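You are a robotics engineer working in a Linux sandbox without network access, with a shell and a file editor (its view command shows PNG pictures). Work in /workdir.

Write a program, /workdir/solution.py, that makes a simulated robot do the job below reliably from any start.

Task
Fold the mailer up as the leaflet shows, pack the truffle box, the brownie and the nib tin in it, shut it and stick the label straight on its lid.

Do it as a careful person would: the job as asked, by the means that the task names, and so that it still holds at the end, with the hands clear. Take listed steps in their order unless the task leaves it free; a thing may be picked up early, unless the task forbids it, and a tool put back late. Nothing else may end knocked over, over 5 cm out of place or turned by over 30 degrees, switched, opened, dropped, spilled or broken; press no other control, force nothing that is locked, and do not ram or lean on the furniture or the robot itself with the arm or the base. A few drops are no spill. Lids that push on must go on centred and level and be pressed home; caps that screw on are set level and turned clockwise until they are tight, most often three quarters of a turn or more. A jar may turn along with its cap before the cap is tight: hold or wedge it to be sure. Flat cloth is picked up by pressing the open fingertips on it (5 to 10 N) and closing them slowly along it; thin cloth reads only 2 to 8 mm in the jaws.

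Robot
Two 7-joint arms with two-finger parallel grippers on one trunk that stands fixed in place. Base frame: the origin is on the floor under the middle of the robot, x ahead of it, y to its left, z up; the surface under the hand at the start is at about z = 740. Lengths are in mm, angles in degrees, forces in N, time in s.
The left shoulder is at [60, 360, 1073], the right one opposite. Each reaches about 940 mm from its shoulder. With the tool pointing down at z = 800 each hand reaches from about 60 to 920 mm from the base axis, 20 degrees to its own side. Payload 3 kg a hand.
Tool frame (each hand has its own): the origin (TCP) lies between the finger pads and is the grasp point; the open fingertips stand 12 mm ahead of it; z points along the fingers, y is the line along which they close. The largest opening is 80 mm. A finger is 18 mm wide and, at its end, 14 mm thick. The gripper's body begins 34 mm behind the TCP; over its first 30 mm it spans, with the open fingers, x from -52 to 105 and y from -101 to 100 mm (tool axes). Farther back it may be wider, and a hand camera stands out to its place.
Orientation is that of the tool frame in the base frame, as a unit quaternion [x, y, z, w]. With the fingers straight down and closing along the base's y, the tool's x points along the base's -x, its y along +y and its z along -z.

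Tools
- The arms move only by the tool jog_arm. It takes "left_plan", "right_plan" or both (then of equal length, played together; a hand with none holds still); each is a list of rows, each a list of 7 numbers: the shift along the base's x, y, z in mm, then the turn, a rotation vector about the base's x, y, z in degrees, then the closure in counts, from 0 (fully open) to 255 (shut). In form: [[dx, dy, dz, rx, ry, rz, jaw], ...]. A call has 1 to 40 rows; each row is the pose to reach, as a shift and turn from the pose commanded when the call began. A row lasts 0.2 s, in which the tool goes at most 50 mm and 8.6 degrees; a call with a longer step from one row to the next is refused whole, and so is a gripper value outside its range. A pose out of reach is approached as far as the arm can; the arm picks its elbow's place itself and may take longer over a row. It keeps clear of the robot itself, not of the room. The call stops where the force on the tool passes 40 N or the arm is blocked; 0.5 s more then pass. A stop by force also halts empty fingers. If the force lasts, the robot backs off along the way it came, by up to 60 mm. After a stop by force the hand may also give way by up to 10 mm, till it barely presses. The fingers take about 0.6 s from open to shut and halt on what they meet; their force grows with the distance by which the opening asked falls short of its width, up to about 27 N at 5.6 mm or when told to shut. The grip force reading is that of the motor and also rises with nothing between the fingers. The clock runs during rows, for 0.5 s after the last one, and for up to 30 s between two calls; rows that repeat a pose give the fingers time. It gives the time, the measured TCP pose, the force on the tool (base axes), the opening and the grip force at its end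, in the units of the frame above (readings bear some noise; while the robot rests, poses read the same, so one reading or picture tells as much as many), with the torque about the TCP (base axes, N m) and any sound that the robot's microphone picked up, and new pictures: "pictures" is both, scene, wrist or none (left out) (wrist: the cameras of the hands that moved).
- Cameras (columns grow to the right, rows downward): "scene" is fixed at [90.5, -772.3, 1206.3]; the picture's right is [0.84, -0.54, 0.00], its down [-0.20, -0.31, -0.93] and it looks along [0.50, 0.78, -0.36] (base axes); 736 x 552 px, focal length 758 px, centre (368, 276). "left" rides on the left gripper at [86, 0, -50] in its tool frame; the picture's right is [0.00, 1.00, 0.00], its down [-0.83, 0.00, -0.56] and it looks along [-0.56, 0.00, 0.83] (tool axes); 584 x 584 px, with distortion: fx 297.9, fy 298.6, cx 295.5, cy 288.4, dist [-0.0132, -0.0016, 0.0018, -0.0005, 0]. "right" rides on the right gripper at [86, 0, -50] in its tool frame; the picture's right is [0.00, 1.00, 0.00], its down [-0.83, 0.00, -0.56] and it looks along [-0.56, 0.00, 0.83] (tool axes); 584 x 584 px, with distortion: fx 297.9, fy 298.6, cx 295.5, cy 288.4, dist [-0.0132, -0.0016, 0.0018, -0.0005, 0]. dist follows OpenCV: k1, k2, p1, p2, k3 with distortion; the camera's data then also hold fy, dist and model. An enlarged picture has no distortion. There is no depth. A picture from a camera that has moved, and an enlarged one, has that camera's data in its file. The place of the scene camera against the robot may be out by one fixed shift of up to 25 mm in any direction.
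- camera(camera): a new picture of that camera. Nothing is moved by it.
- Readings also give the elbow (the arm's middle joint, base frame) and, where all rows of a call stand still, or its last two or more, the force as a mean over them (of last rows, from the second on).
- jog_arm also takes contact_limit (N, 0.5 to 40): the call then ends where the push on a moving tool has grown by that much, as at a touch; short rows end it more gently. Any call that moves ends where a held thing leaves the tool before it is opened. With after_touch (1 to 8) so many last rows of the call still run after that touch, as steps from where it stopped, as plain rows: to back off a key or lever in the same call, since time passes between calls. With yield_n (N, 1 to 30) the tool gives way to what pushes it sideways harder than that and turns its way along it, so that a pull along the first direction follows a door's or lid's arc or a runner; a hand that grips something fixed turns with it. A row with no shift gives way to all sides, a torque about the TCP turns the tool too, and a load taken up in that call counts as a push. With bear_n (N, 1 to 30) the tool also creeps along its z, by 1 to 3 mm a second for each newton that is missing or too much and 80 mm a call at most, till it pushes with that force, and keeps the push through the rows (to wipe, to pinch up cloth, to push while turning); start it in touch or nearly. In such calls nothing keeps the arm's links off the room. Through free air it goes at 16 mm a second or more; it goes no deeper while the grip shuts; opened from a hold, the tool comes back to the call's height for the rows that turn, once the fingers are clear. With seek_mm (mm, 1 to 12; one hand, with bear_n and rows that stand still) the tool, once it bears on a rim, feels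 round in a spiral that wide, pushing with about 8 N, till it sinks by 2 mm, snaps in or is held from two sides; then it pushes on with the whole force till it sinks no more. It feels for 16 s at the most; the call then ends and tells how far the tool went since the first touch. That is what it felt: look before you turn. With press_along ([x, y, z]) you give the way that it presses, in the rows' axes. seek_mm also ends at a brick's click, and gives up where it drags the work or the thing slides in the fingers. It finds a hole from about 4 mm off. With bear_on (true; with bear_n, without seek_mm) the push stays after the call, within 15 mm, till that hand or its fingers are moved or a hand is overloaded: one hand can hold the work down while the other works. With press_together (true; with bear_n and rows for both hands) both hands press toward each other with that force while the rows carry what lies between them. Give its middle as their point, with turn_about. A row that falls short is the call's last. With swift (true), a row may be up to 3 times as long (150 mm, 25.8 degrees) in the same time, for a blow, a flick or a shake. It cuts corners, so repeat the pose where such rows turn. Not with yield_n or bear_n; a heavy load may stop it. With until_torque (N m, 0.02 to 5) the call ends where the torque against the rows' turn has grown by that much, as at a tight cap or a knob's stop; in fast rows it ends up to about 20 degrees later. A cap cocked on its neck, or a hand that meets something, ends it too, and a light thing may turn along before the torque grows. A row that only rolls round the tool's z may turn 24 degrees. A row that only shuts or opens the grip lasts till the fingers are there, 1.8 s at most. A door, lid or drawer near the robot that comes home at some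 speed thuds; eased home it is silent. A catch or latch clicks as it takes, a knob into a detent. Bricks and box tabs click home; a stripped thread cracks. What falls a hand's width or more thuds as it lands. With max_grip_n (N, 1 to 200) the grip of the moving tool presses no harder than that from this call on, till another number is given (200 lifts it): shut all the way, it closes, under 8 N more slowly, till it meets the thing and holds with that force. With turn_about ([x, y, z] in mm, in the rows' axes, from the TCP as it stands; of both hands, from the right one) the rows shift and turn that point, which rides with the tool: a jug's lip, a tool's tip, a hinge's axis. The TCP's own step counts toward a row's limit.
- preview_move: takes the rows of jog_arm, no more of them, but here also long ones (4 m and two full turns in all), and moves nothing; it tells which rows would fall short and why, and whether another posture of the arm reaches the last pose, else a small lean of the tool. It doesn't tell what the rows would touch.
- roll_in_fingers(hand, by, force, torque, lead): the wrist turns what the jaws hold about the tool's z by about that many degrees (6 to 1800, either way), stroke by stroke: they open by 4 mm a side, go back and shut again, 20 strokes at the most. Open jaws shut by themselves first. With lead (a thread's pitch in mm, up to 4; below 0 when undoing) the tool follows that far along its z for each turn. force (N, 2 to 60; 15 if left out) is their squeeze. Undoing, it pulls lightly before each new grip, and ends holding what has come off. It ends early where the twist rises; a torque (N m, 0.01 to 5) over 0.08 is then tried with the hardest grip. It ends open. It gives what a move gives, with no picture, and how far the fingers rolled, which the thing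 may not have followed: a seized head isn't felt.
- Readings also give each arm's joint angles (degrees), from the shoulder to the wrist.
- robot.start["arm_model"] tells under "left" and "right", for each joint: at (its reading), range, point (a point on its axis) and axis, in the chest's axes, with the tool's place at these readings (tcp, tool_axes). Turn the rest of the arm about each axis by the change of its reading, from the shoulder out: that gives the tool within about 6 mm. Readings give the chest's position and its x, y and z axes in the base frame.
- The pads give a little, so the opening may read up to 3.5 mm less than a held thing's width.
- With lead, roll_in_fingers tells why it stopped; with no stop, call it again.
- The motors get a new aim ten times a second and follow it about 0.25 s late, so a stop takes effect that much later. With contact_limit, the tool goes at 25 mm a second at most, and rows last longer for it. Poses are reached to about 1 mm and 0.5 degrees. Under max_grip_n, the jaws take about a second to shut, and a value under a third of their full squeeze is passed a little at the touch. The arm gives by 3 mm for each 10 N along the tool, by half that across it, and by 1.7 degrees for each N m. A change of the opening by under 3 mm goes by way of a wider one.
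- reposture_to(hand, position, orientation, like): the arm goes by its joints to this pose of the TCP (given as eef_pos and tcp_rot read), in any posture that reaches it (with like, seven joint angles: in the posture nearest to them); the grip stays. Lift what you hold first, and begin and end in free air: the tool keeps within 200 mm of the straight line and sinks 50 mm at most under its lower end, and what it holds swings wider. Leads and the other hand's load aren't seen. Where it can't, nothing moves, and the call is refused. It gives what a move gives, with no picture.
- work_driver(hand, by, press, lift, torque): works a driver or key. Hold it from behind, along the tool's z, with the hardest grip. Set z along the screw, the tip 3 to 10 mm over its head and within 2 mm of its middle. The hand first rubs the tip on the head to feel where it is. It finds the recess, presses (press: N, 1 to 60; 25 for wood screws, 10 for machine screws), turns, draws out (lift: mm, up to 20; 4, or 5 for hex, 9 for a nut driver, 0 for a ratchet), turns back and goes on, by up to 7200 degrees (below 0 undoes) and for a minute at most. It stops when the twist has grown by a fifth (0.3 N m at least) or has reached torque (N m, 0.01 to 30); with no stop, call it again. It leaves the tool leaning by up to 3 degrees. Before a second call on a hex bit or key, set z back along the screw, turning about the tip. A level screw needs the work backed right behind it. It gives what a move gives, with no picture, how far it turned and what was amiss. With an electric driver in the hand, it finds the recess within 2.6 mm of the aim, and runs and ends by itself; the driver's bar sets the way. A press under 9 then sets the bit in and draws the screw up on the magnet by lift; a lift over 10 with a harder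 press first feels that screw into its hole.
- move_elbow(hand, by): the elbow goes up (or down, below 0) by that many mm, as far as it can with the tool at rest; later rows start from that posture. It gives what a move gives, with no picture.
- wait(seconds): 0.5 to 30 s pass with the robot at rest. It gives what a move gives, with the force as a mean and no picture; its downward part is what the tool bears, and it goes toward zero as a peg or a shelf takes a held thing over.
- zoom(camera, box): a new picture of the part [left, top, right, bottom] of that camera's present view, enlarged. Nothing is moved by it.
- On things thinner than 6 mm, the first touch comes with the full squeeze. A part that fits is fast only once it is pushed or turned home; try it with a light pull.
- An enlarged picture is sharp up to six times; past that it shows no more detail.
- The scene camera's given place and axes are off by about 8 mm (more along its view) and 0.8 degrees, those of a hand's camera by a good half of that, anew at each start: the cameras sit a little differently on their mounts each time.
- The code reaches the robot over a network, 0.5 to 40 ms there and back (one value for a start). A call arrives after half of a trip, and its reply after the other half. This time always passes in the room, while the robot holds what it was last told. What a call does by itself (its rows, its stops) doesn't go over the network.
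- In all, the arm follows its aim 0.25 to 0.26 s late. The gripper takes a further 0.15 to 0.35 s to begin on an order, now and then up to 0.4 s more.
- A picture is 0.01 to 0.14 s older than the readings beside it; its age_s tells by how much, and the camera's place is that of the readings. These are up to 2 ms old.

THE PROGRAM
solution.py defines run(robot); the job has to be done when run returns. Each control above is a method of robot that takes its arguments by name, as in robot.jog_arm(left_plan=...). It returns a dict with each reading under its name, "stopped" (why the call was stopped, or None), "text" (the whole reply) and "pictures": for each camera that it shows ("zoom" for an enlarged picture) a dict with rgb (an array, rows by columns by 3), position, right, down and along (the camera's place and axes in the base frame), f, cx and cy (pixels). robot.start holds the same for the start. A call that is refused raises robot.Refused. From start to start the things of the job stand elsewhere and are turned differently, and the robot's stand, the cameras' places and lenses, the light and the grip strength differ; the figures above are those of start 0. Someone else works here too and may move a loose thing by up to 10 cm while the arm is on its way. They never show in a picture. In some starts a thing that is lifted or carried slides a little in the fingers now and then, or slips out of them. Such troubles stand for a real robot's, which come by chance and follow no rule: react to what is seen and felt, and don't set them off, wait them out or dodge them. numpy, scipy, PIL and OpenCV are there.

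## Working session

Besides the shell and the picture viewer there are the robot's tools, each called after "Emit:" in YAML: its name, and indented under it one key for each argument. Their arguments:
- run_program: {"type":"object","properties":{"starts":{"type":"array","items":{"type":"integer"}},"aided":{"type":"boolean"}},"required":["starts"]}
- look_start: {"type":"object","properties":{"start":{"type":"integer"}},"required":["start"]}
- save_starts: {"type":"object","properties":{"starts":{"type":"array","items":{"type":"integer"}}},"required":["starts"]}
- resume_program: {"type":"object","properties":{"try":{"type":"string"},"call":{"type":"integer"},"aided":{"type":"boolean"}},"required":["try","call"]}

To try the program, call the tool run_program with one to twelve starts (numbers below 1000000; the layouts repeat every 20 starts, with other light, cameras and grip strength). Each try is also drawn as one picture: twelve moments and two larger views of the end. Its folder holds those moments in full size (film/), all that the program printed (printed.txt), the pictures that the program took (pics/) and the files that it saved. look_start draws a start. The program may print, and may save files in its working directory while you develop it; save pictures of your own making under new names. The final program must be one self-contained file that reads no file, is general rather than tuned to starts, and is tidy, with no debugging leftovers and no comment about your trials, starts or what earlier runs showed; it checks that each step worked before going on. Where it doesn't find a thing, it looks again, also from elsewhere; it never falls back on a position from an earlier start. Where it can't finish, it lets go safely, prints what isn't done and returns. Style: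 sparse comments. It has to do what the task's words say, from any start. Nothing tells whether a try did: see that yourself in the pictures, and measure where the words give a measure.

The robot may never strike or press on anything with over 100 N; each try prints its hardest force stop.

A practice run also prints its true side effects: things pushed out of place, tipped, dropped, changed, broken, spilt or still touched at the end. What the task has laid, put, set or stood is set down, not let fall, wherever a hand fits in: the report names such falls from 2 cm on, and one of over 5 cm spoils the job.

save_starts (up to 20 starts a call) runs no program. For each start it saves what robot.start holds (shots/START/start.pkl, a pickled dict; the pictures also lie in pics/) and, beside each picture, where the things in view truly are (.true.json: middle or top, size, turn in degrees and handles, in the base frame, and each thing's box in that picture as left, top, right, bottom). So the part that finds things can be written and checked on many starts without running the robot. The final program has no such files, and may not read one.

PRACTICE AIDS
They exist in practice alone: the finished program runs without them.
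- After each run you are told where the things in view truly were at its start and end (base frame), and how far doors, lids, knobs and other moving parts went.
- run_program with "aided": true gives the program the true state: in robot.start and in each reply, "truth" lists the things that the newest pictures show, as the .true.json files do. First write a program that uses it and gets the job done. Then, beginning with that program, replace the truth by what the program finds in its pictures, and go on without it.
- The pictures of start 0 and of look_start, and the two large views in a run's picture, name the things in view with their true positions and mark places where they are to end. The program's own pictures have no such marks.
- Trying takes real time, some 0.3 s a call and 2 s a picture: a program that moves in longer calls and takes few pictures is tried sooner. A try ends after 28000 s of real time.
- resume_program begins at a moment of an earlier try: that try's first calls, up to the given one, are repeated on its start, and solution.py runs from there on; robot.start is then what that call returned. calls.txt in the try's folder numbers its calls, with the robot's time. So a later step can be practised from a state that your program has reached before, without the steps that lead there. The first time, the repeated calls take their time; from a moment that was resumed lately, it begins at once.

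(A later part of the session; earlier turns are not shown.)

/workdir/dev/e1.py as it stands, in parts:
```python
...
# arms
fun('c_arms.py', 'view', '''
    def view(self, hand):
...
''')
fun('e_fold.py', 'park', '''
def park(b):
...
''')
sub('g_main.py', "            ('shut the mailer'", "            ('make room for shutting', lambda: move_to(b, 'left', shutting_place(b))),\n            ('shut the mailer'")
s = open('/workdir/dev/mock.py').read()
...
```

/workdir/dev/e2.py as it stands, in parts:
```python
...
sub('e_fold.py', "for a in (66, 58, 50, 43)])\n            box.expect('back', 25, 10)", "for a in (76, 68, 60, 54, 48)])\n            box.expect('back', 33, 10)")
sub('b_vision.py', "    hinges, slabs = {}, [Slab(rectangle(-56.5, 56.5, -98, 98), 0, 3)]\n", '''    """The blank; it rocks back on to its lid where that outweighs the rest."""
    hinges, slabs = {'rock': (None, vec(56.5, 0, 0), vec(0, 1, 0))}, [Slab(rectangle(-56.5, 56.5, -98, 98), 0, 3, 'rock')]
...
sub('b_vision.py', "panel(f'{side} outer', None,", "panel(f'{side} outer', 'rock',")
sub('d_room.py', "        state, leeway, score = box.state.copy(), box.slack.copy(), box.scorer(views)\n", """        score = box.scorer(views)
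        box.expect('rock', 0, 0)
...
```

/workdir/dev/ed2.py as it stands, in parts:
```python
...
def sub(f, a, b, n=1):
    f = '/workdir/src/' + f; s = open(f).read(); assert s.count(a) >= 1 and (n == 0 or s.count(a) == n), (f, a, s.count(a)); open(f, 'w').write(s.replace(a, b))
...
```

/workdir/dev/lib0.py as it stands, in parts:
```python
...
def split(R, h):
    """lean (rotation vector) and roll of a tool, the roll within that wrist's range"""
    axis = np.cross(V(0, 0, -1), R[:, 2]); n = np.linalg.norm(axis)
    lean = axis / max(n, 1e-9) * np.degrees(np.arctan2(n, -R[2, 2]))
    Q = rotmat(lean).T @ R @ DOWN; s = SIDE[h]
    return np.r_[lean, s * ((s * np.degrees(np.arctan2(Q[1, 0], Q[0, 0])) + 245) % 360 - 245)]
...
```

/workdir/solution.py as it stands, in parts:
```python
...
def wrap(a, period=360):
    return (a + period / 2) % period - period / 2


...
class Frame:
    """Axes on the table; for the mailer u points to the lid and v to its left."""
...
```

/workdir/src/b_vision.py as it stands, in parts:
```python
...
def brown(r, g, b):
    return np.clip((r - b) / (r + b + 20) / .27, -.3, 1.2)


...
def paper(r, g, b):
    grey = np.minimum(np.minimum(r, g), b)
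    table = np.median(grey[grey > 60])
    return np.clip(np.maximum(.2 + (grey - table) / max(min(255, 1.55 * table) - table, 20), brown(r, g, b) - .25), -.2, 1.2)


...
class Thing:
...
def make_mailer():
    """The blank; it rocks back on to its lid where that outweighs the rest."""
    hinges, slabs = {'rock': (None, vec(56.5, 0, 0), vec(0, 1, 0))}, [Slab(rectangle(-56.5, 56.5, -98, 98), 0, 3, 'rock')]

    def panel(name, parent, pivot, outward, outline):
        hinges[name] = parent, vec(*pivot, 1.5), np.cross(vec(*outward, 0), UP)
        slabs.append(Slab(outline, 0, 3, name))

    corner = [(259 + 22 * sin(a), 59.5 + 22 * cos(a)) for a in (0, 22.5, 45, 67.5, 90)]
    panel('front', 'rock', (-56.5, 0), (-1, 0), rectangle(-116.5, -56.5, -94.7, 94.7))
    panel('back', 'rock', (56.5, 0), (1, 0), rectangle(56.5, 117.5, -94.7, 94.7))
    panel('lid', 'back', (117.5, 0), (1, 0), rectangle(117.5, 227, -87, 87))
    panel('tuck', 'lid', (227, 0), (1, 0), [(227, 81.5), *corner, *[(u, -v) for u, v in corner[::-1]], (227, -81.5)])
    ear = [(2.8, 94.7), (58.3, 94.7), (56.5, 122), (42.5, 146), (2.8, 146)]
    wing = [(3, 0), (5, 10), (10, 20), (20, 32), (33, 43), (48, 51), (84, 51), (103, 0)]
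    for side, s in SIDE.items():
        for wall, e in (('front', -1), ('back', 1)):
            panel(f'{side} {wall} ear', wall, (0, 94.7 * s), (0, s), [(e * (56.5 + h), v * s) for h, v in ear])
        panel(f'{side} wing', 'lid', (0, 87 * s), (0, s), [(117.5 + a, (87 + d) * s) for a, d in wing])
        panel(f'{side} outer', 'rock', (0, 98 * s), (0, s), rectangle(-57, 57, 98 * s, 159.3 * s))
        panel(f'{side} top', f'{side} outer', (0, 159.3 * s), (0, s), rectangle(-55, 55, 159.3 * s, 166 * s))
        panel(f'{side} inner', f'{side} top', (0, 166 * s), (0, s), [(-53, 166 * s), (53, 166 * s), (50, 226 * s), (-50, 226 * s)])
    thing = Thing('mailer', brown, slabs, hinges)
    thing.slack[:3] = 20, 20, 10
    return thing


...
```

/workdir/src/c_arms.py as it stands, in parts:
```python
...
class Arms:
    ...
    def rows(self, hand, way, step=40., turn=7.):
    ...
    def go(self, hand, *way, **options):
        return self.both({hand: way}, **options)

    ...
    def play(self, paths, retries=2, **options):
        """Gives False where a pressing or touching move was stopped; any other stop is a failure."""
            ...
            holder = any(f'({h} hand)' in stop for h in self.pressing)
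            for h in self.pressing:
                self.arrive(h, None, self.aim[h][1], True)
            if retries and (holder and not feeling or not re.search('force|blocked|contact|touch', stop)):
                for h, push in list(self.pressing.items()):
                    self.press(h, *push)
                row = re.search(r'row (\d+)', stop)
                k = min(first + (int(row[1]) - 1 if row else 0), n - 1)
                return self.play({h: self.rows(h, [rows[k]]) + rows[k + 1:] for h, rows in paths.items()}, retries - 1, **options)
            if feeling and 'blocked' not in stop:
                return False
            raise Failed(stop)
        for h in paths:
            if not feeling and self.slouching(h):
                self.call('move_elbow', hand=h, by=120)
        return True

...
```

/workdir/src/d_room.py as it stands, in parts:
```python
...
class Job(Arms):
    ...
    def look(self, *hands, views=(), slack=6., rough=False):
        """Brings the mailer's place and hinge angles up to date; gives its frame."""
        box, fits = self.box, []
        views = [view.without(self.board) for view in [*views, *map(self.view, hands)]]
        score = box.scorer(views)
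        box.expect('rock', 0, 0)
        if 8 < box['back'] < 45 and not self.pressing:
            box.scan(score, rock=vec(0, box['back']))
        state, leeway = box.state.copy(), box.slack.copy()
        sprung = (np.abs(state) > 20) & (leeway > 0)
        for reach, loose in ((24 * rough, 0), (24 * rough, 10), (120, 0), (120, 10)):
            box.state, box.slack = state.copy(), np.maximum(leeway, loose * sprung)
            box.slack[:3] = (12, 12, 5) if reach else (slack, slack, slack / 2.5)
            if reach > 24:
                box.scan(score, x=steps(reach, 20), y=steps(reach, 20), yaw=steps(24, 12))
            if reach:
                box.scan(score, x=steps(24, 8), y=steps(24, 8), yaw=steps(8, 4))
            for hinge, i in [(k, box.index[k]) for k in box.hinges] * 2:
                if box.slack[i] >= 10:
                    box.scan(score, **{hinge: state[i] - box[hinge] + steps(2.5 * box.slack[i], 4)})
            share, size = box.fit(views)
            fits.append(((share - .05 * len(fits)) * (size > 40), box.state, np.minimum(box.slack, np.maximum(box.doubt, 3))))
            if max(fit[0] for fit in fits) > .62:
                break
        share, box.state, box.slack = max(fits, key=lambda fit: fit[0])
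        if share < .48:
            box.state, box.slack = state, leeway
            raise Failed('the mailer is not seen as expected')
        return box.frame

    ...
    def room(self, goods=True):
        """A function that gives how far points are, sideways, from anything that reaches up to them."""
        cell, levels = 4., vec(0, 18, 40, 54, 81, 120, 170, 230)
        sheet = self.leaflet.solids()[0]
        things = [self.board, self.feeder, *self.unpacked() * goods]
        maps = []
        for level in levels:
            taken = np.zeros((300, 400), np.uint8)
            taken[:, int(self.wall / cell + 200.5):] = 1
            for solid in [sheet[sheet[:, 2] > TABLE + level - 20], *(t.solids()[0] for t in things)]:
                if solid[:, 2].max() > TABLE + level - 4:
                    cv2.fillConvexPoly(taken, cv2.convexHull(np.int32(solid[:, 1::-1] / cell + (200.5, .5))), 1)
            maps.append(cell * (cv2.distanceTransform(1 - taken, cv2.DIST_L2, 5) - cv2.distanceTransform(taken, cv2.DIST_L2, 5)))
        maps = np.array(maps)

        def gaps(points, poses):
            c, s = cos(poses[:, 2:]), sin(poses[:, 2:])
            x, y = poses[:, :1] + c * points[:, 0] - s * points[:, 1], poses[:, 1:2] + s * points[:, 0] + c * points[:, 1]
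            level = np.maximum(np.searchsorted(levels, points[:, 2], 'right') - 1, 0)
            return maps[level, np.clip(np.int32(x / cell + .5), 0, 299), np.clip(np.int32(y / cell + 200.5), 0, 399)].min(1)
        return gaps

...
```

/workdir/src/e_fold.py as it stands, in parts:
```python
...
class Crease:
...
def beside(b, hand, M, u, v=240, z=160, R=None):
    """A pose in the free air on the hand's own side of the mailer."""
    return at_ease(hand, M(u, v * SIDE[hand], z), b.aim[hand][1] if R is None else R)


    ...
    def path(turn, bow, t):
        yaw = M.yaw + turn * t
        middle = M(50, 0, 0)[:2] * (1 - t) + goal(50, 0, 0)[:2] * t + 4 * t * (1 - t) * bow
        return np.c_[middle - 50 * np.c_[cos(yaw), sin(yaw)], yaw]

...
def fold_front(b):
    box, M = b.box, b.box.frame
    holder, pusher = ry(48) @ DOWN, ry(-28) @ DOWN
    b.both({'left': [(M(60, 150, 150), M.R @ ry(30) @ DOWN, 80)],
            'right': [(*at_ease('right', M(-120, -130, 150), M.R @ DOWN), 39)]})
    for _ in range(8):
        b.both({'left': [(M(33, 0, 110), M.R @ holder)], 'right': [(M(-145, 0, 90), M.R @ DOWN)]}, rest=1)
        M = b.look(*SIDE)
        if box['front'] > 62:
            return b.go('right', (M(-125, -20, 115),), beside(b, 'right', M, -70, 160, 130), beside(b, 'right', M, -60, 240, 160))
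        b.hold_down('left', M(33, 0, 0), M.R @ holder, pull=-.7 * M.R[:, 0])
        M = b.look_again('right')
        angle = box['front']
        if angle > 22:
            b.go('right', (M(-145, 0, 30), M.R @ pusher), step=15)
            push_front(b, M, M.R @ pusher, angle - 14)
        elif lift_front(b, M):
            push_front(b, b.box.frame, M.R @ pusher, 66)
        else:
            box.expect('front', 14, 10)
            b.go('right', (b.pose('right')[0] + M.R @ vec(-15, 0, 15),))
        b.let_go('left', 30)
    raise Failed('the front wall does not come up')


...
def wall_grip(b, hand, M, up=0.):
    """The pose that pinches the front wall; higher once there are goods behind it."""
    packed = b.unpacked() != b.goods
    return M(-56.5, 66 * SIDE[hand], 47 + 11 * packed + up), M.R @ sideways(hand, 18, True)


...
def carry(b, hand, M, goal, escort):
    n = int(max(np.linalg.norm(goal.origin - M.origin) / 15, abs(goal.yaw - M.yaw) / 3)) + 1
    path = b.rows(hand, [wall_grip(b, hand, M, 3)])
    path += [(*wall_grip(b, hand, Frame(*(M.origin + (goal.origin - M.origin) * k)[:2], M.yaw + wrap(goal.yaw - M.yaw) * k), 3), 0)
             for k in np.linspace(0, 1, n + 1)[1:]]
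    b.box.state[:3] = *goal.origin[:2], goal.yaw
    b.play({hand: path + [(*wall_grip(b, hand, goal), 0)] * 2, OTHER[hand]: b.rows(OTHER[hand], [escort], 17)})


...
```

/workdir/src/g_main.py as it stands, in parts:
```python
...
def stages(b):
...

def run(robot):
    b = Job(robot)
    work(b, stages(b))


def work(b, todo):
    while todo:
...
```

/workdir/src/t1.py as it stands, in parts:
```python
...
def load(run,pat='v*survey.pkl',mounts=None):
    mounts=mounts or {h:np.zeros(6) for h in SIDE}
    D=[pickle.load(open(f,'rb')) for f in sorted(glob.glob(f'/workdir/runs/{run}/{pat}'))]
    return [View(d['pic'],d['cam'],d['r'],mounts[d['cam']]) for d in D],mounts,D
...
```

```bash
cd /workdir/dev; nproc; rm -f ../log.txt; python3 - <<'E'
from ed2 import *
sub('b_vision.py', '''    return np.clip(np.maximum(.2 + (grey - table) / max(min(255, 1.55 * table) - table, 20), brown(r, g, b) - .25), -.2, 1.2)
''', '''    bright = .2 + (grey - table) / max(min(255, 1.55 * table) - table, 20)
    return np.clip(np.maximum(bright, brown(r, g, b) - .25), -.2, 1.2)
''')
sub('b_vision.py', '''        panel(f'{side} inner', f'{side} top', (0, 166 * s), (0, s), [(-53, 166 * s), (53, 166 * s), (50, 226 * s), (-50, 226 * s)])
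''', '''        panel(f'{side} inner', f'{side} top', (0, 166 * s), (0, s), [(u, v * s) for u, v in inner])
''')
sub('b_vision.py', '''    wing = [(3, 0),''', '''    inner = [(-53, 166), (53, 166), (50, 226), (-50, 226)]
    wing = [(3, 0),''')
sub('c_arms.py', '''                return self.play({h: self.rows(h, [rows[k]]) + rows[k + 1:] for h, rows in paths.items()}, retries - 1, **options)
''', '''                remainder = {h: self.rows(h, [rows[k]]) + rows[k + 1:] for h, rows in paths.items()}
                return self.play(remainder, retries - 1, **options)
''')
sub('d_room.py', '''            fits.append(((share - .05 * len(fits)) * (size > 40), box.state, np.minimum(box.slack, np.maximum(box.doubt, 3))))
''', '''            merit = (share - .05 * len(fits)) * (size > 40)
            fits.append((merit, box.state, np.minimum(box.slack, np.maximum(box.doubt, 3))))
''')
sub('d_room.py', '''            x, y = poses[:, :1] + c * points[:, 0] - s * points[:, 1], poses[:, 1:2] + s * points[:, 0] + c * points[:, 1]
''', '''            x = poses[:, :1] + c * points[:, 0] - s * points[:, 1]
            y = poses[:, 1:2] + s * points[:, 0] + c * points[:, 1]
''')
sub('e_fold.py', '''    path += [(*wall_grip(b, hand, Frame(*(M.origin + (goal.origin - M.origin) * k)[:2], M.yaw + wrap(goal.yaw - M.yaw) * k), 3), 0)
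             for k in np.linspace(0, 1, n + 1)[1:]]
''', '''    for k in np.linspace(0, 1, n + 1)[1:]:
        F = Frame(*(M.origin + (goal.origin - M.origin) * k)[:2], M.yaw + wrap(goal.yaw - M.yaw) * k)
        path.append((*wall_grip(b, hand, F, 3), 0))
''')
sub('e_fold.py', '''            return b.go('right', (M(-125, -20, 115),), beside(b, 'right', M, -70, 160, 130), beside(b, 'right', M, -60, 240, 160))
''', '''            b.go('right', (M(-125, -20, 115),), beside(b, 'right', M, -70, 160, 130), beside(b, 'right', M, -60))
            return
''')
sub('d_room.py', '''            maps.append(cell * (cv2.distanceTransform(1 - taken, cv2.DIST_L2, 5) - cv2.distanceTransform(taken, cv2.DIST_L2, 5)))
''', '''            outside, inside = (cv2.distanceTransform(mask, cv2.DIST_L2, 5) for mask in (1 - taken, taken))
            maps.append(cell * (outside - inside))
''')
sub('g_main.py', '''def run(robot):
    b = Job(robot)
    work(b, stages(b))


''', '')
open('/workdir/src/g_main.py','a').write('''

def run(robot):
    b = Job(robot)
    work(b, stages(b))
''')
E
timeout 250 python3 mock2.py 14 | tail -3; cd ..; ./mk final; python3 -c "import solution"; awk 'length > 125 {print FILENAME": "FNR": "length}' solution.py; tail -28 solution.py; cp solution.py /workdir/dev/final_065.py
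```

```text
2
Done.
Done.
 290 calls 578 s 3 lifts
            ('shut the mailer', lambda: shut(b)),
            ('stick the label on', lambda: 'label' in b.done or stick_label(b)),
            ('press the label down', lambda: smooth_label(b))]


def work(b, todo):
    while todo:
        what, stage = todo[0]
        if any(map(b.wound_up, SIDE)):
            clear_hands(b)
        for _ in range(6):
            try:
                stage()
                break
            except Failed as trouble:
                print(f'Trouble while trying to {what}: {trouble}')
                clear_hands(b)
        else:
            put_back(b)
            print('Not done: ' + ', '.join(what for what, _ in todo) + '.')
            return
        todo.pop(0)
    print('Done.')


def run(robot):
    b = Job(robot)
    work(b, stages(b))
```

Emit:
run_program:
  starts: [303,306,311,316,319]
  aided: false

```text
start 303: the program ran to its end; ended at 633 s after 392 calls; force stops 1, the hardest at 40 N; side effects: none; picture: runs/065_start303/film.png
truly, at the start (base frame, mm): mailer middle [468.0, -3.0, 741.0], turned -111.0 degrees; truffle box middle [679.0, 226.0, 770.0], turned 128.0 degrees; mailer inside top [472.0, -4.0, 743.0], turned -111.0 degrees; brownie middle [627.0, 293.0, 761.0], turned 131.0 degrees; nib tin middle [577.0, 358.0, 763.0], turned -142.0 degrees; label middle [606.0, -349.0, 815.0], turned -108.0 degrees; mailer right back ear middle [506.0, -145.0, 741.0], turned to 0.0 degrees (shut 90.0, open 0.0); mailer right wall top middle [411.0, -155.0, 741.0], turned to 0.0 degrees (shut 90.0, open 0.0); mailer right outer wall middle [423.0, -123.0, 741.0], turned to -0.0 degrees (shut 90.0, open 0.0); mailer right inner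 wall middle [399.0, -186.0, 741.0], turned to 0.0 degrees (shut 90.0, open 0.0); mailer right lid wing middle [592.0, -166.0, 741.0], turned to 0.0 degrees (shut 90.0, open 0.0); mailer back wall middle [550.0, -34.0, 741.0], turned to -0.0 degrees (shut 90.0, open 0.0); mailer left inner wall middle [538.0, 181.0, 741.0], turned to 0.0 degrees (shut 90.0, open 0.0); mailer right front ear middle [346.0, -85.0, 741.0], turned to -0.0 degrees (shut 90.0, open 0.0); mailer left front ear middle [431.0, 140.0, 741.0], turned to -0.0 degrees (shut 90.0, open 0.0); mailer left wall top middle [526.0, 150.0, 741.0], turned to 0.0 degrees (shut 90.0, open 0.0)
truly, at the end (base frame, mm): mailer middle [473.0, 59.0, 741.0], turned -91.0 degrees; label middle [470.0, 40.0, 802.0], turned -91.0 degrees; mailer left wall top middle [475.0, 154.0, 803.0], turned to 88.7 degrees (shut 90.0, open 0.0); mailer right wall top middle [472.0, -36.0, 803.0], turned to 89.0 degrees (shut 90.0, open 0.0); mailer right outer wall middle [472.0, -40.0, 772.0], turned to 89.5 degrees (shut 90.0, open 0.0); mailer left outer wall middle [475.0, 157.0, 772.0], turned to 89.5 degrees (shut 90.0, open 0.0); mailer right inner wall middle [472.0, -32.0, 773.0], turned to 90.4 degrees (shut 90.0, open 0.0); mailer right front ear middle [440.0, -36.0, 771.0], turned to 89.5 degrees (shut 90.0, open 0.0); mailer left front ear middle [443.0, 154.0, 771.0], turned to 89.5 degrees (shut 90.0, open 0.0); mailer right lid wing middle [473.0, -27.0, 778.0], turned to 93.5 degrees (shut 90.0, open 0.0); mailer left lid wing middle [475.0, 144.0, 778.0], turned to 93.6 degrees (shut 90.0, open 0.0); mailer left inner wall middle [475.0, 150.0, 773.0], turned to 90.6 degrees (shut 90.0, open 0.0); label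 feeder middle [647.0, -361.0, 777.0], turned -108.0 degrees; small beech board middle [627.0, 293.0, 746.0], turned -142.0 degrees; mailer lid middle [474.0, 59.0, 800.0], turned to 91.2 degrees (shut 90.0, open 0.0); mailer front wall middle [416.0, 60.0, 772.0], turned to 88.7 degrees (shut 90.0, open 0.0)
truly, parts that move: mailer right back ear turns from 90 (shut) to 0 (open) degrees: 0 at the start, -33.2 to 172 on the way, 89.5 at the end; mailer right wall top turns from 90 (shut) to 0 (open) degrees: 0 at the start, -0.1 to 94.4 on the way, 89 at the end; mailer right outer wall turns from 90 (shut) to 0 (open) degrees: -0 at the start, -0 to 90.5 on the way, 89.5 at the end; mailer right inner wall turns from 90 (shut) to 0 (open) degrees: 0 at the start, 0 to 109.8 on the way, 90.4 at the end; mailer right lid wing turns from 90 (shut) to 0 (open) degrees: 0 at the start, -3.6 to 172 on the way, 93.5 at the end; mailer back wall turns from 90 (shut) to 0 (open) degrees: -0 at the start, -0 to 149.6 on the way, 91.2 at the end; mailer left inner wall turns from 90 (shut) to 0 (open) degrees: 0 at the start, 0 to 110 on the way, 90.6 at the end; mailer right front ear turns from 90 (shut) to 0 (open) degrees: -0 at the start, -5.1 to 172 on the way, 89.5 at the end
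Done.

start 306: the program ran to its end; ended at 664 s after 406 calls; force stops 0; side effects: none; picture: runs/065_start306/film.png
truly, at the start (base frame, mm): mailer middle [570.0, -112.0, 741.0], turned 46.0 degrees; truffle box middle [547.0, 356.0, 770.0], turned 27.0 degrees; mailer inside top [567.0, -109.0, 743.0], turned 46.0 degrees; brownie middle [623.0, 394.0, 761.0], turned 30.0 degrees; nib tin middle [697.0, 431.0, 763.0], turned 117.0 degrees; label middle [599.0, -327.0, 815.0], turned -104.0 degrees; mailer front wall middle [632.0, -172.0, 741.0], turned to 0.0 degrees (shut 90.0, open 0.0); small beech board middle [623.0, 394.0, 746.0], turned 117.0 degrees; mailer right front ear middle [715.0, -86.0, 741.0], turned to -0.0 degrees (shut 90.0, open 0.0); label feeder middle [640.0, -337.0, 777.0], turned -104.0 degrees; mailer left front ear middle [548.0, -257.0, 741.0], turned to -0.0 degrees (shut 90.0, open 0.0); mailer right outer wall middle [661.0, -20.0, 741.0], turned to -0.0 degrees (shut 90.0, open 0.0); mailer leaflet middle [876.0, -33.0, 873.0], turned -103.0 degrees; mailer right wall top middle [684.0, 5.0, 741.0], turned to 0.0 degrees (shut 90.0, open 0.0); mailer left outer wall middle [480.0, -204.0, 741.0], turned to -0.0 degrees (shut 90.0, open 0.0); mailer back wall middle [508.0, -51.0, 741.0], turned to -0.0 degrees (shut 90.0, open 0.0)
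truly, at the end (base frame, mm): mailer middle [478.0, 87.0, 741.0], turned -91.0 degrees; label middle [474.0, 65.0, 802.0], turned -90.0 degrees; mailer left wall top middle [479.0, 182.0, 803.0], turned to 89.7 degrees (shut 90.0, open 0.0); mailer right wall top middle [477.0, -8.0, 803.0], turned to 90.0 degrees (shut 90.0, open 0.0); mailer right outer wall middle [477.0, -12.0, 772.0], turned to 89.5 degrees (shut 90.0, open 0.0); mailer left outer wall middle [479.0, 185.0, 772.0], turned to 89.5 degrees (shut 90.0, open 0.0); mailer right front ear middle [445.0, -8.0, 772.0], turned to 89.5 degrees (shut 90.0, open 0.0); mailer right inner wall middle [477.0, -5.0, 773.0], turned to 89.4 degrees (shut 90.0, open 0.0); mailer left front ear middle [447.0, 182.0, 772.0], turned to 89.5 degrees (shut 90.0, open 0.0); mailer right lid wing middle [478.0, 1.0, 778.0], turned to 93.7 degrees (shut 90.0, open 0.0); mailer left lid wing middle [480.0, 173.0, 778.0], turned to 92.3 degrees (shut 90.0, open 0.0); mailer left inner wall middle [479.0, 178.0, 773.0], turned to 89.6 degrees (shut 90.0, open 0.0); label feeder middle [640.0, -337.0, 777.0], turned -104.0 degrees; small beech board middle [623.0, 394.0, 746.0], turned 117.0 degrees; mailer lid middle [479.0, 87.0, 800.0], turned to 91.3 degrees (shut 90.0, open 0.0); mailer front wall middle [421.0, 87.0, 772.0], turned to 88.0 degrees (shut 90.0, open 0.0)
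truly, parts that move: mailer front wall turns from 90 (shut) to 0 (open) degrees: 0 at the start, 0 to 137.3 on the way, 88 at the end; mailer right front ear turns from 90 (shut) to 0 (open) degrees: -0 at the start, -5 to 172 on the way, 89.5 at the end; mailer left front ear turns from 90 (shut) to 0 (open) degrees: -0 at the start, -5 to 172 on the way, 89.5 at the end; mailer right outer wall turns from 90 (shut) to 0 (open) degrees: -0 at the start, -0 to 90.5 on the way, 89.5 at the end; mailer right wall top turns from 90 (shut) to 0 (open) degrees: 0 at the start, 0 to 97.9 on the way, 90 at the end; mailer left outer wall turns from 90 (shut) to 0 (open) degrees: -0 at the start, -0.2 to 90.5 on the way, 89.5 at the end; mailer back wall turns from 90 (shut) to 0 (open) degrees: -0 at the start, -0.1 to 148.5 on the way, 91.1 at the end; mailer left back ear turns from 90 (shut) to 0 (open) degrees: 0 at the start, -28.6 to 172 on the way, 89.5 at the end
Done.

start 311: the program ran to its end; ended at 601 s after 371 calls; force stops 0; side effects: none; picture: runs/065_start311/film.png
truly, at the start (base frame, mm): mailer middle [609.0, -48.0, 741.0], turned -117.0 degrees; truffle box middle [825.0, 270.0, 770.0], turned 126.0 degrees; mailer inside top [613.0, -49.0, 743.0], turned -117.0 degrees; brownie middle [774.0, 339.0, 761.0], turned 129.0 degrees; nib tin middle [726.0, 405.0, 763.0], turned -144.0 degrees; label middle [765.0, -347.0, 815.0], turned -101.0 degrees; mailer left front ear middle [586.0, 98.0, 741.0], turned to -0.0 degrees (shut 90.0, open 0.0); mailer left inner wall middle [697.0, 128.0, 741.0], turned to 0.0 degrees (shut 90.0, open 0.0); mailer left wall top middle [682.0, 98.0, 741.0], turned to 0.0 degrees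 (shut 90.0, open 0.0); mailer left outer wall middle [667.0, 68.0, 741.0], turned to -0.0 degrees (shut 90.0, open 0.0); mailer front wall middle [532.0, -9.0, 741.0], turned to 0.0 degrees (shut 90.0, open 0.0); mailer right outer wall middle [551.0, -163.0, 741.0], turned to -0.0 degrees (shut 90.0, open 0.0); mailer right wall top middle [536.0, -193.0, 741.0], turned to 0.0 degrees (shut 90.0, open 0.0); mailer right back ear middle [632.0, -193.0, 741.0], turned to 0.0 degrees (shut 90.0, open 0.0); mailer right front ear middle [479.0, -117.0, 741.0], turned to -0.0 degrees (shut 90.0, open 0.0); mailer right inner wall middle [522.0, -223.0, 741.0], turned to 0.0 degrees (shut 90.0, open 0.0)
truly, at the end (base frame, mm): mailer middle [552.0, 1.0, 741.0], turned -90.0 degrees; label middle [548.0, -20.0, 802.0], turned -91.0 degrees; mailer left wall top middle [551.0, 97.0, 803.0], turned to 89.0 degrees (shut 90.0, open 0.0); mailer right wall top middle [552.0, -94.0, 803.0], turned to 89.3 degrees (shut 90.0, open 0.0); mailer right outer wall middle [552.0, -97.0, 772.0], turned to 89.5 degrees (shut 90.0, open 0.0); mailer left outer wall middle [551.0, 100.0, 772.0], turned to 89.5 degrees (shut 90.0, open 0.0); mailer right front ear middle [520.0, -94.0, 771.0], turned to 89.5 degrees (shut 90.0, open 0.0); mailer right inner wall middle [552.0, -90.0, 773.0], turned to 90.0 degrees (shut 90.0, open 0.0); mailer left front ear middle [519.0, 96.0, 771.0], turned to 89.5 degrees (shut 90.0, open 0.0); mailer left lid wing middle [552.0, 87.0, 778.0], turned to 93.7 degrees (shut 90.0, open 0.0); mailer right lid wing middle [553.0, -84.0, 778.0], turned to 94.2 degrees (shut 90.0, open 0.0); mailer left inner wall middle [551.0, 93.0, 773.0], turned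 to 90.3 degrees (shut 90.0, open 0.0); mailer lid middle [552.0, 1.0, 800.0], turned to 91.5 degrees (shut 90.0, open 0.0); mailer front wall middle [494.0, 1.0, 772.0], turned to 89.0 degrees (shut 90.0, open 0.0); mailer tuck flap middle [498.0, 1.0, 771.0], turned to 88.0 degrees (shut 90.0, open 0.0); label feeder middle [807.0, -355.0, 777.0], turned -101.0 degrees
truly, parts that move: mailer left front ear turns from 90 (shut) to 0 (open) degrees: -0 at the start, -6.1 to 172 on the way, 89.5 at the end; mailer left inner wall turns from 90 (shut) to 0 (open) degrees: 0 at the start, 0 to 110.3 on the way, 90.3 at the end; mailer left wall top turns from 90 (shut) to 0 (open) degrees: 0 at the start, -0.5 to 93.5 on the way, 89 at the end; mailer left outer wall turns from 90 (shut) to 0 (open) degrees: -0 at the start, -0.3 to 90.5 on the way, 89.5 at the end; mailer front wall turns from 90 (shut) to 0 (open) degrees: 0 at the start, -0.1 to 137.8 on the way, 89 at the end; mailer right outer wall turns from 90 (shut) to 0 (open) degrees: -0 at the start, -0 to 90.5 on the way, 89.5 at the end; mailer right wall top turns from 90 (shut) to 0 (open) degrees: 0 at the start, 0 to 95.8 on the way, 89.3 at the end; mailer right back ear turns from 90 (shut) to 0 (open) degrees: 0 at the start, -31.9 to 172 on the way, 89.5 at the end
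Done.

start 316: the program ran to its end; ended at 712 s after 439 calls; force stops 2, the hardest at 40 N; side effects: none; picture: runs/065_start316/film.png
truly, at the start (base frame, mm): mailer middle [444.0, -5.0, 742.0], turned -103.0 degrees; truffle box middle [623.0, 268.0, 771.0], turned 177.0 degrees; mailer inside top [448.0, -6.0, 743.0], turned -103.0 degrees; brownie middle [538.0, 273.0, 762.0], turned 180.0 degrees; nib tin middle [456.0, 278.0, 764.0], turned -93.0 degrees; label middle [597.0, -339.0, 815.0], turned -87.0 degrees; small beech board middle [538.0, 273.0, 747.0], turned -93.0 degrees; mailer left inner wall middle [488.0, 186.0, 741.0], turned to -0.0 degrees (shut 90.0, open 0.0); mailer left wall top middle [480.0, 154.0, 742.0], turned to -0.0 degrees (shut 90.0, open 0.0); mailer left outer wall middle [473.0, 121.0, 742.0], turned to 0.0 degrees (shut 90.0, open 0.0); mailer left front ear middle [387.0, 131.0, 741.0], turned to -0.0 degrees (shut 90.0, open 0.0); mailer right back ear middle [501.0, -141.0, 742.0], turned to -0.0 degrees (shut 90.0, open 0.0); mailer left back ear middle [554.0, 93.0, 742.0], turned to 0.0 degrees (shut 90.0, open 0.0); mailer right lid wing middle [589.0, -150.0, 742.0], turned to 0.0 degrees (shut 90.0, open 0.0); label feeder middle [640.0, -336.0, 777.0], turned -87.0 degrees; mailer right wall top middle [408.0, -164.0, 742.0], turned to -0.0 degrees (shut 90.0, open 0.0)
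truly, at the end (base frame, mm): mailer middle [475.0, 73.0, 741.0], turned -90.0 degrees; label middle [475.0, 51.0, 802.0], turned -90.0 degrees; mailer left wall top middle [475.0, 168.0, 803.0], turned to 89.2 degrees (shut 90.0, open 0.0); mailer right wall top middle [475.0, -22.0, 803.0], turned to 88.8 degrees (shut 90.0, open 0.0); mailer right outer wall middle [475.0, -26.0, 772.0], turned to 89.5 degrees (shut 90.0, open 0.0); mailer left outer wall middle [475.0, 171.0, 772.0], turned to 89.5 degrees (shut 90.0, open 0.0); mailer right inner wall middle [475.0, -19.0, 773.0], turned to 90.6 degrees (shut 90.0, open 0.0); mailer right front ear middle [443.0, -22.0, 771.0], turned to 89.5 degrees (shut 90.0, open 0.0); small beech board middle [539.0, 271.0, 746.0], turned -93.0 degrees; mailer right lid wing middle [476.0, -13.0, 778.0], turned to 93.7 degrees (shut 90.0, open 0.0); mailer left front ear middle [442.0, 168.0, 771.0], turned to 89.5 degrees (shut 90.0, open 0.0); mailer left lid wing middle [475.0, 158.0, 778.0], turned to 93.9 degrees (shut 90.0, open 0.0); mailer left inner wall middle [475.0, 164.0, 773.0], turned to 90.1 degrees (shut 90.0, open 0.0); label feeder middle [640.0, -336.0, 777.0], turned -87.0 degrees; mailer lid middle [475.0, 73.0, 800.0], turned to 91.2 degrees (shut 90.0, open 0.0); mailer front wall middle [418.0, 73.0, 772.0], turned to 88.5 degrees (shut 90.0, open 0.0)
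truly, parts that move: mailer left inner wall turns from 90 (shut) to 0 (open) degrees: -0 at the start, -0 to 110 on the way, 90.1 at the end; mailer left wall top turns from 90 (shut) to 0 (open) degrees: -0 at the start, -0.3 to 91.2 on the way, 89.2 at the end; mailer left outer wall turns from 90 (shut) to 0 (open) degrees: 0 at the start, 0 to 90.5 on the way, 89.5 at the end; mailer left front ear turns from 90 (shut) to 0 (open) degrees: -0 at the start, -5.5 to 172 on the way, 89.5 at the end; mailer right back ear turns from 90 (shut) to 0 (open) degrees: -0 at the start, -28.2 to 172 on the way, 89.5 at the end; mailer left back ear turns from 90 (shut) to 0 (open) degrees: 0 at the start, -28.2 to 172 on the way, 89.6 at the end; mailer right lid wing turns from 90 (shut) to 0 (open) degrees: 0 at the start, -4.9 to 172 on the way, 93.7 at the end; mailer right wall top turns from 90 (shut) to 0 (open) degrees: -0 at the start, -0 to 96.4 on the way, 88.8 at the end
Trouble while trying to pack the brownie: the brownie slipped out of the fingers
Done.

start 319: the program ran to its end; ended at 655 s after 395 calls; force stops 0; side effects: none; picture: runs/065_start319/film.png
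truly, at the start (base frame, mm): mailer middle [503.0, 12.0, 741.0], turned -96.0 degrees; truffle box middle [825.0, 436.0, 770.0], turned -135.0 degrees; mailer inside top [507.0, 11.0, 743.0], turned -96.0 degrees; brownie middle [765.0, 376.0, 761.0], turned -132.0 degrees; nib tin middle [707.0, 318.0, 763.0], turned -45.0 degrees; label middle [711.0, -360.0, 815.0], turned -76.0 degrees; mailer right back ear middle [575.0, -117.0, 741.0], turned to 0.0 degrees (shut 90.0, open 0.0); mailer left inner wall middle [525.0, 207.0, 741.0], turned to 0.0 degrees (shut 90.0, open 0.0); mailer right wall top middle [485.0, -150.0, 741.0], turned to 0.0 degrees (shut 90.0, open 0.0); mailer right outer wall middle [489.0, -117.0, 741.0], turned to -0.0 degrees (shut 90.0, open 0.0); mailer right lid wing middle [663.0, -116.0, 741.0], turned to 0.0 degrees (shut 90.0, open 0.0); mailer right inner wall middle [481.0, -183.0, 741.0], turned to 0.0 degrees (shut 90.0, open 0.0); mailer left wall top middle [521.0, 174.0, 741.0], turned to 0.0 degrees (shut 90.0, open 0.0); mailer left front ear middle [431.0, 140.0, 741.0], turned to -0.0 degrees (shut 90.0, open 0.0); mailer left outer wall middle [517.0, 140.0, 741.0], turned to -0.0 degrees (shut 90.0, open 0.0); mailer back wall middle [590.0, 2.0, 741.0], turned to -0.0 degrees (shut 90.0, open 0.0)
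truly, at the end (base frame, mm): mailer middle [462.0, -3.0, 741.0], turned -97.0 degrees; label middle [459.0, -27.0, 802.0], turned -99.0 degrees; mailer left wall top middle [473.0, 92.0, 803.0], turned to 87.9 degrees (shut 90.0, open 0.0); mailer right wall top middle [451.0, -98.0, 803.0], turned to 88.9 degrees (shut 90.0, open 0.0); mailer right outer wall middle [450.0, -101.0, 772.0], turned to 89.5 degrees (shut 90.0, open 0.0); mailer left outer wall middle [473.0, 95.0, 772.0], turned to 89.5 degrees (shut 90.0, open 0.0); mailer right inner wall middle [451.0, -94.0, 773.0], turned to 90.4 degrees (shut 90.0, open 0.0); mailer right front ear middle [419.0, -94.0, 771.0], turned to 89.5 degrees (shut 90.0, open 0.0); mailer right lid wing middle [452.0, -88.0, 778.0], turned to 93.9 degrees (shut 90.0, open 0.0); mailer left front ear middle [441.0, 95.0, 771.0], turned to 89.5 degrees (shut 90.0, open 0.0); mailer left lid wing middle [472.0, 82.0, 778.0], turned to 94.1 degrees (shut 90.0, open 0.0); mailer left inner wall middle [472.0, 88.0, 773.0], turned to 91.4 degrees (shut 90.0, open 0.0); mailer lid middle [462.0, -3.0, 800.0], turned to 91.2 degrees (shut 90.0, open 0.0); mailer front wall middle [405.0, 4.0, 772.0], turned to 89.0 degrees (shut 90.0, open 0.0); mailer tuck flap middle [408.0, 3.0, 771.0], turned to 88.4 degrees (shut 90.0, open 0.0); mailer back wall middle [517.0, -9.0, 772.0], turned to 91.2 degrees (shut 90.0, open 0.0)
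truly, parts that move: mailer right back ear turns from 90 (shut) to 0 (open) degrees: 0 at the start, -28.9 to 172 on the way, 89.5 at the end; mailer left inner wall turns from 90 (shut) to 0 (open) degrees: 0 at the start, 0 to 110.4 on the way, 91.4 at the end; mailer right wall top turns from 90 (shut) to 0 (open) degrees: 0 at the start, 0 to 96 on the way, 88.9 at the end; mailer right outer wall turns from 90 (shut) to 0 (open) degrees: -0 at the start, -0 to 90.5 on the way, 89.5 at the end; mailer right lid wing turns from 90 (shut) to 0 (open) degrees: 0 at the start, -5.8 to 172 on the way, 93.9 at the end; mailer right inner wall turns from 90 (shut) to 0 (open) degrees: 0 at the start, 0 to 109.7 on the way, 90.4 at the end; mailer left wall top turns from 90 (shut) to 0 (open) degrees: 0 at the start, -0.4 to 88.5 on the way, 87.9 at the end; mailer left front ear turns from 90 (shut) to 0 (open) degrees: -0 at the start, -5.6 to 172 on the way, 89.5 at the end
Trouble while trying to pack the brownie: the brownie is not where it was
Done.
```

```bash
cd /workdir; ls runs/065_start303 runs/065_start303/film; sed -n 255,262p runs/065_start303/calls.txt | cut -c1-200; grep -c . runs/065_start303/calls.txt; ls runs/065_start303/pics/*.png | tail -32 | xargs -n1 basename | tr '\n' ' '; grep -i "stop" runs/065_start3*/calls.txt | cut -c1-200 | head
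```

```text
runs/065_start303:
calls.txt
film
film.png
pics
printed.txt
solution.py

runs/065_start303/film:
00_0s.png
01_31s.png
02_65s.png
03_92s.png
04_115s.png
05_144s.png
06_212s.png
07_267s.png
08_331s.png
09_410s.png
10_565s.png
11_633s.png
255 401.7 s camera
256 401.7 s camera
257 402.7 s jog_arm
258 406.0 s jog_arm
259 407.6 s jog_arm
260 409.7 s jog_arm
261 410.8 s jog_arm
262 411.9 s jog_arm
392
285_left.png 293_right.png 294_left.png 295_right.png 303_left.png 304_right.png 308_left.png 310_left.png 318_right.png 319_left.png 320_right.png 326_left.png 327_right.png 330_left.png 331_right.png 334_right.png 339_right.png 343_left.png 344_right.png 349_left.png 362_right.png 371_right.png 398_left.png 399_right.png 401_right.png 408_left.png 410_left.png 411_left.png 422_left.png 423_right.png 424_left.png 425_right.png 
```

View /workdir/runs/065_start316/film.png

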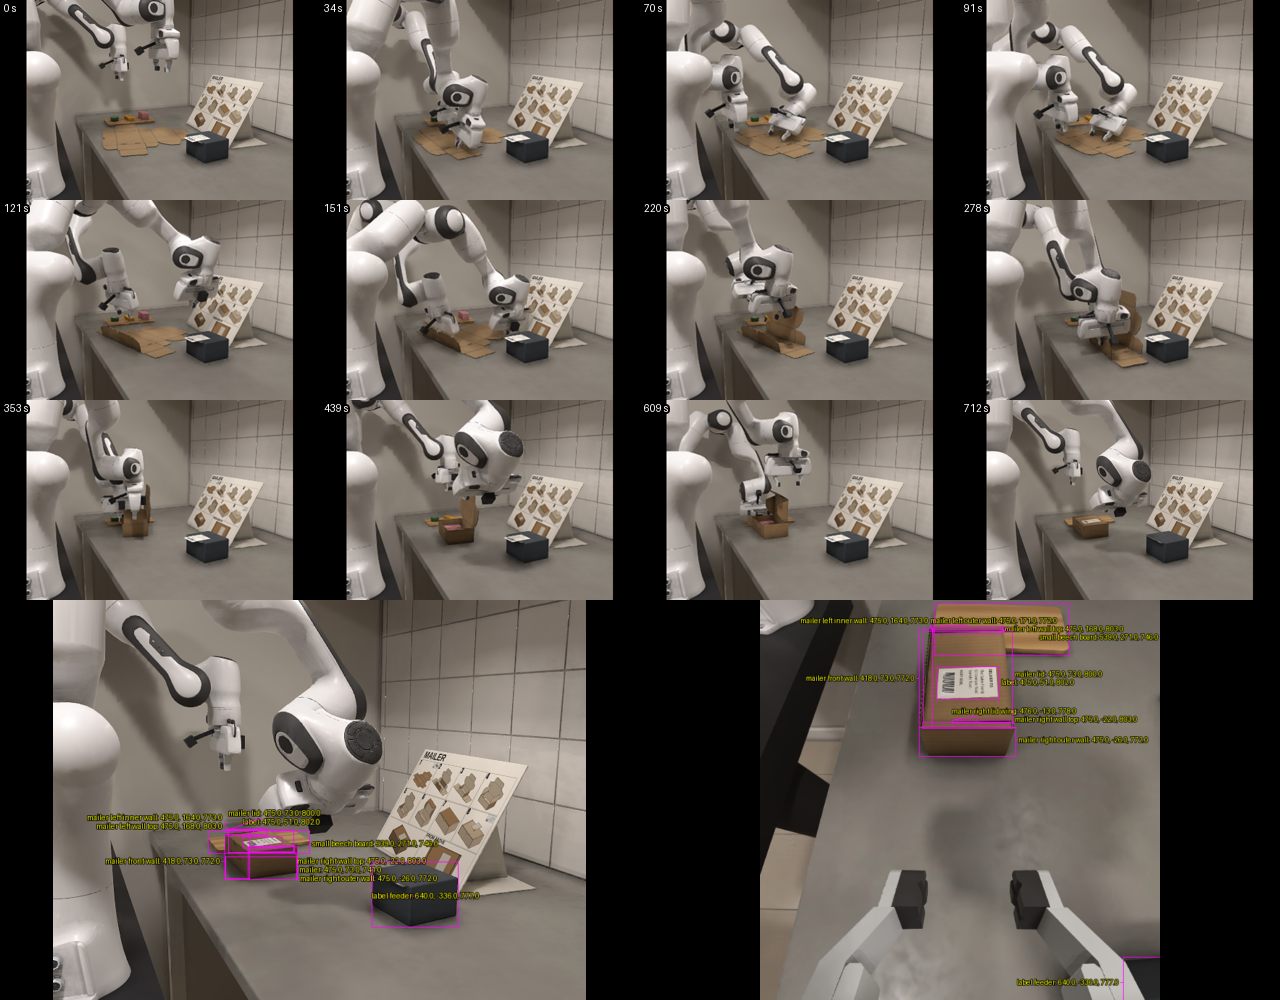

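```bash
cd /workdir; cat > dev/check.py <<'E'
import sys,glob,cv2,json,numpy as np
cols=[]
for d in sorted(sum((glob.glob(f'/workdir/runs/{r}_start*') for r in sys.argv[1:]),[])):
    fs=sorted(glob.glob(d+'/pics/*_left.png')); best=None
    for f in fs:
        j=json.load(open(f[:-3]+'json')); im=np.float32(cv2.imread(f)); im/=np.median(im.reshape(-1,3),0)/np.median(im); b,g,r=im.transpose(2,0,1)
        if abs(j['along'][2]+.83)<.03 and abs(j['position'][2]-925)<6 and ((g-r)/(g+r+20)>.1).sum()>300: best=f
    ims=[cv2.resize(cv2.imread(f)[20:420,92:492],(250,250),interpolation=cv2.INTER_AREA) for f in (best or fs[0],fs[-1])]
    e=cv2.imread(sorted(glob.glob(d+'/film/*.png'))[-1]); ims.append(cv2.resize(e,(250,188),interpolation=cv2.INTER_AREA))
    cv2.putText(ims[0],d.split('start')[1],(4,18),0,.6,(0,255,0),2); cols.append(np.vstack(ims))
cv2.imwrite('/tmp/check.png',np.hstack(cols))
E
python3 dev/check.py 065
```

```text
(no output)
```

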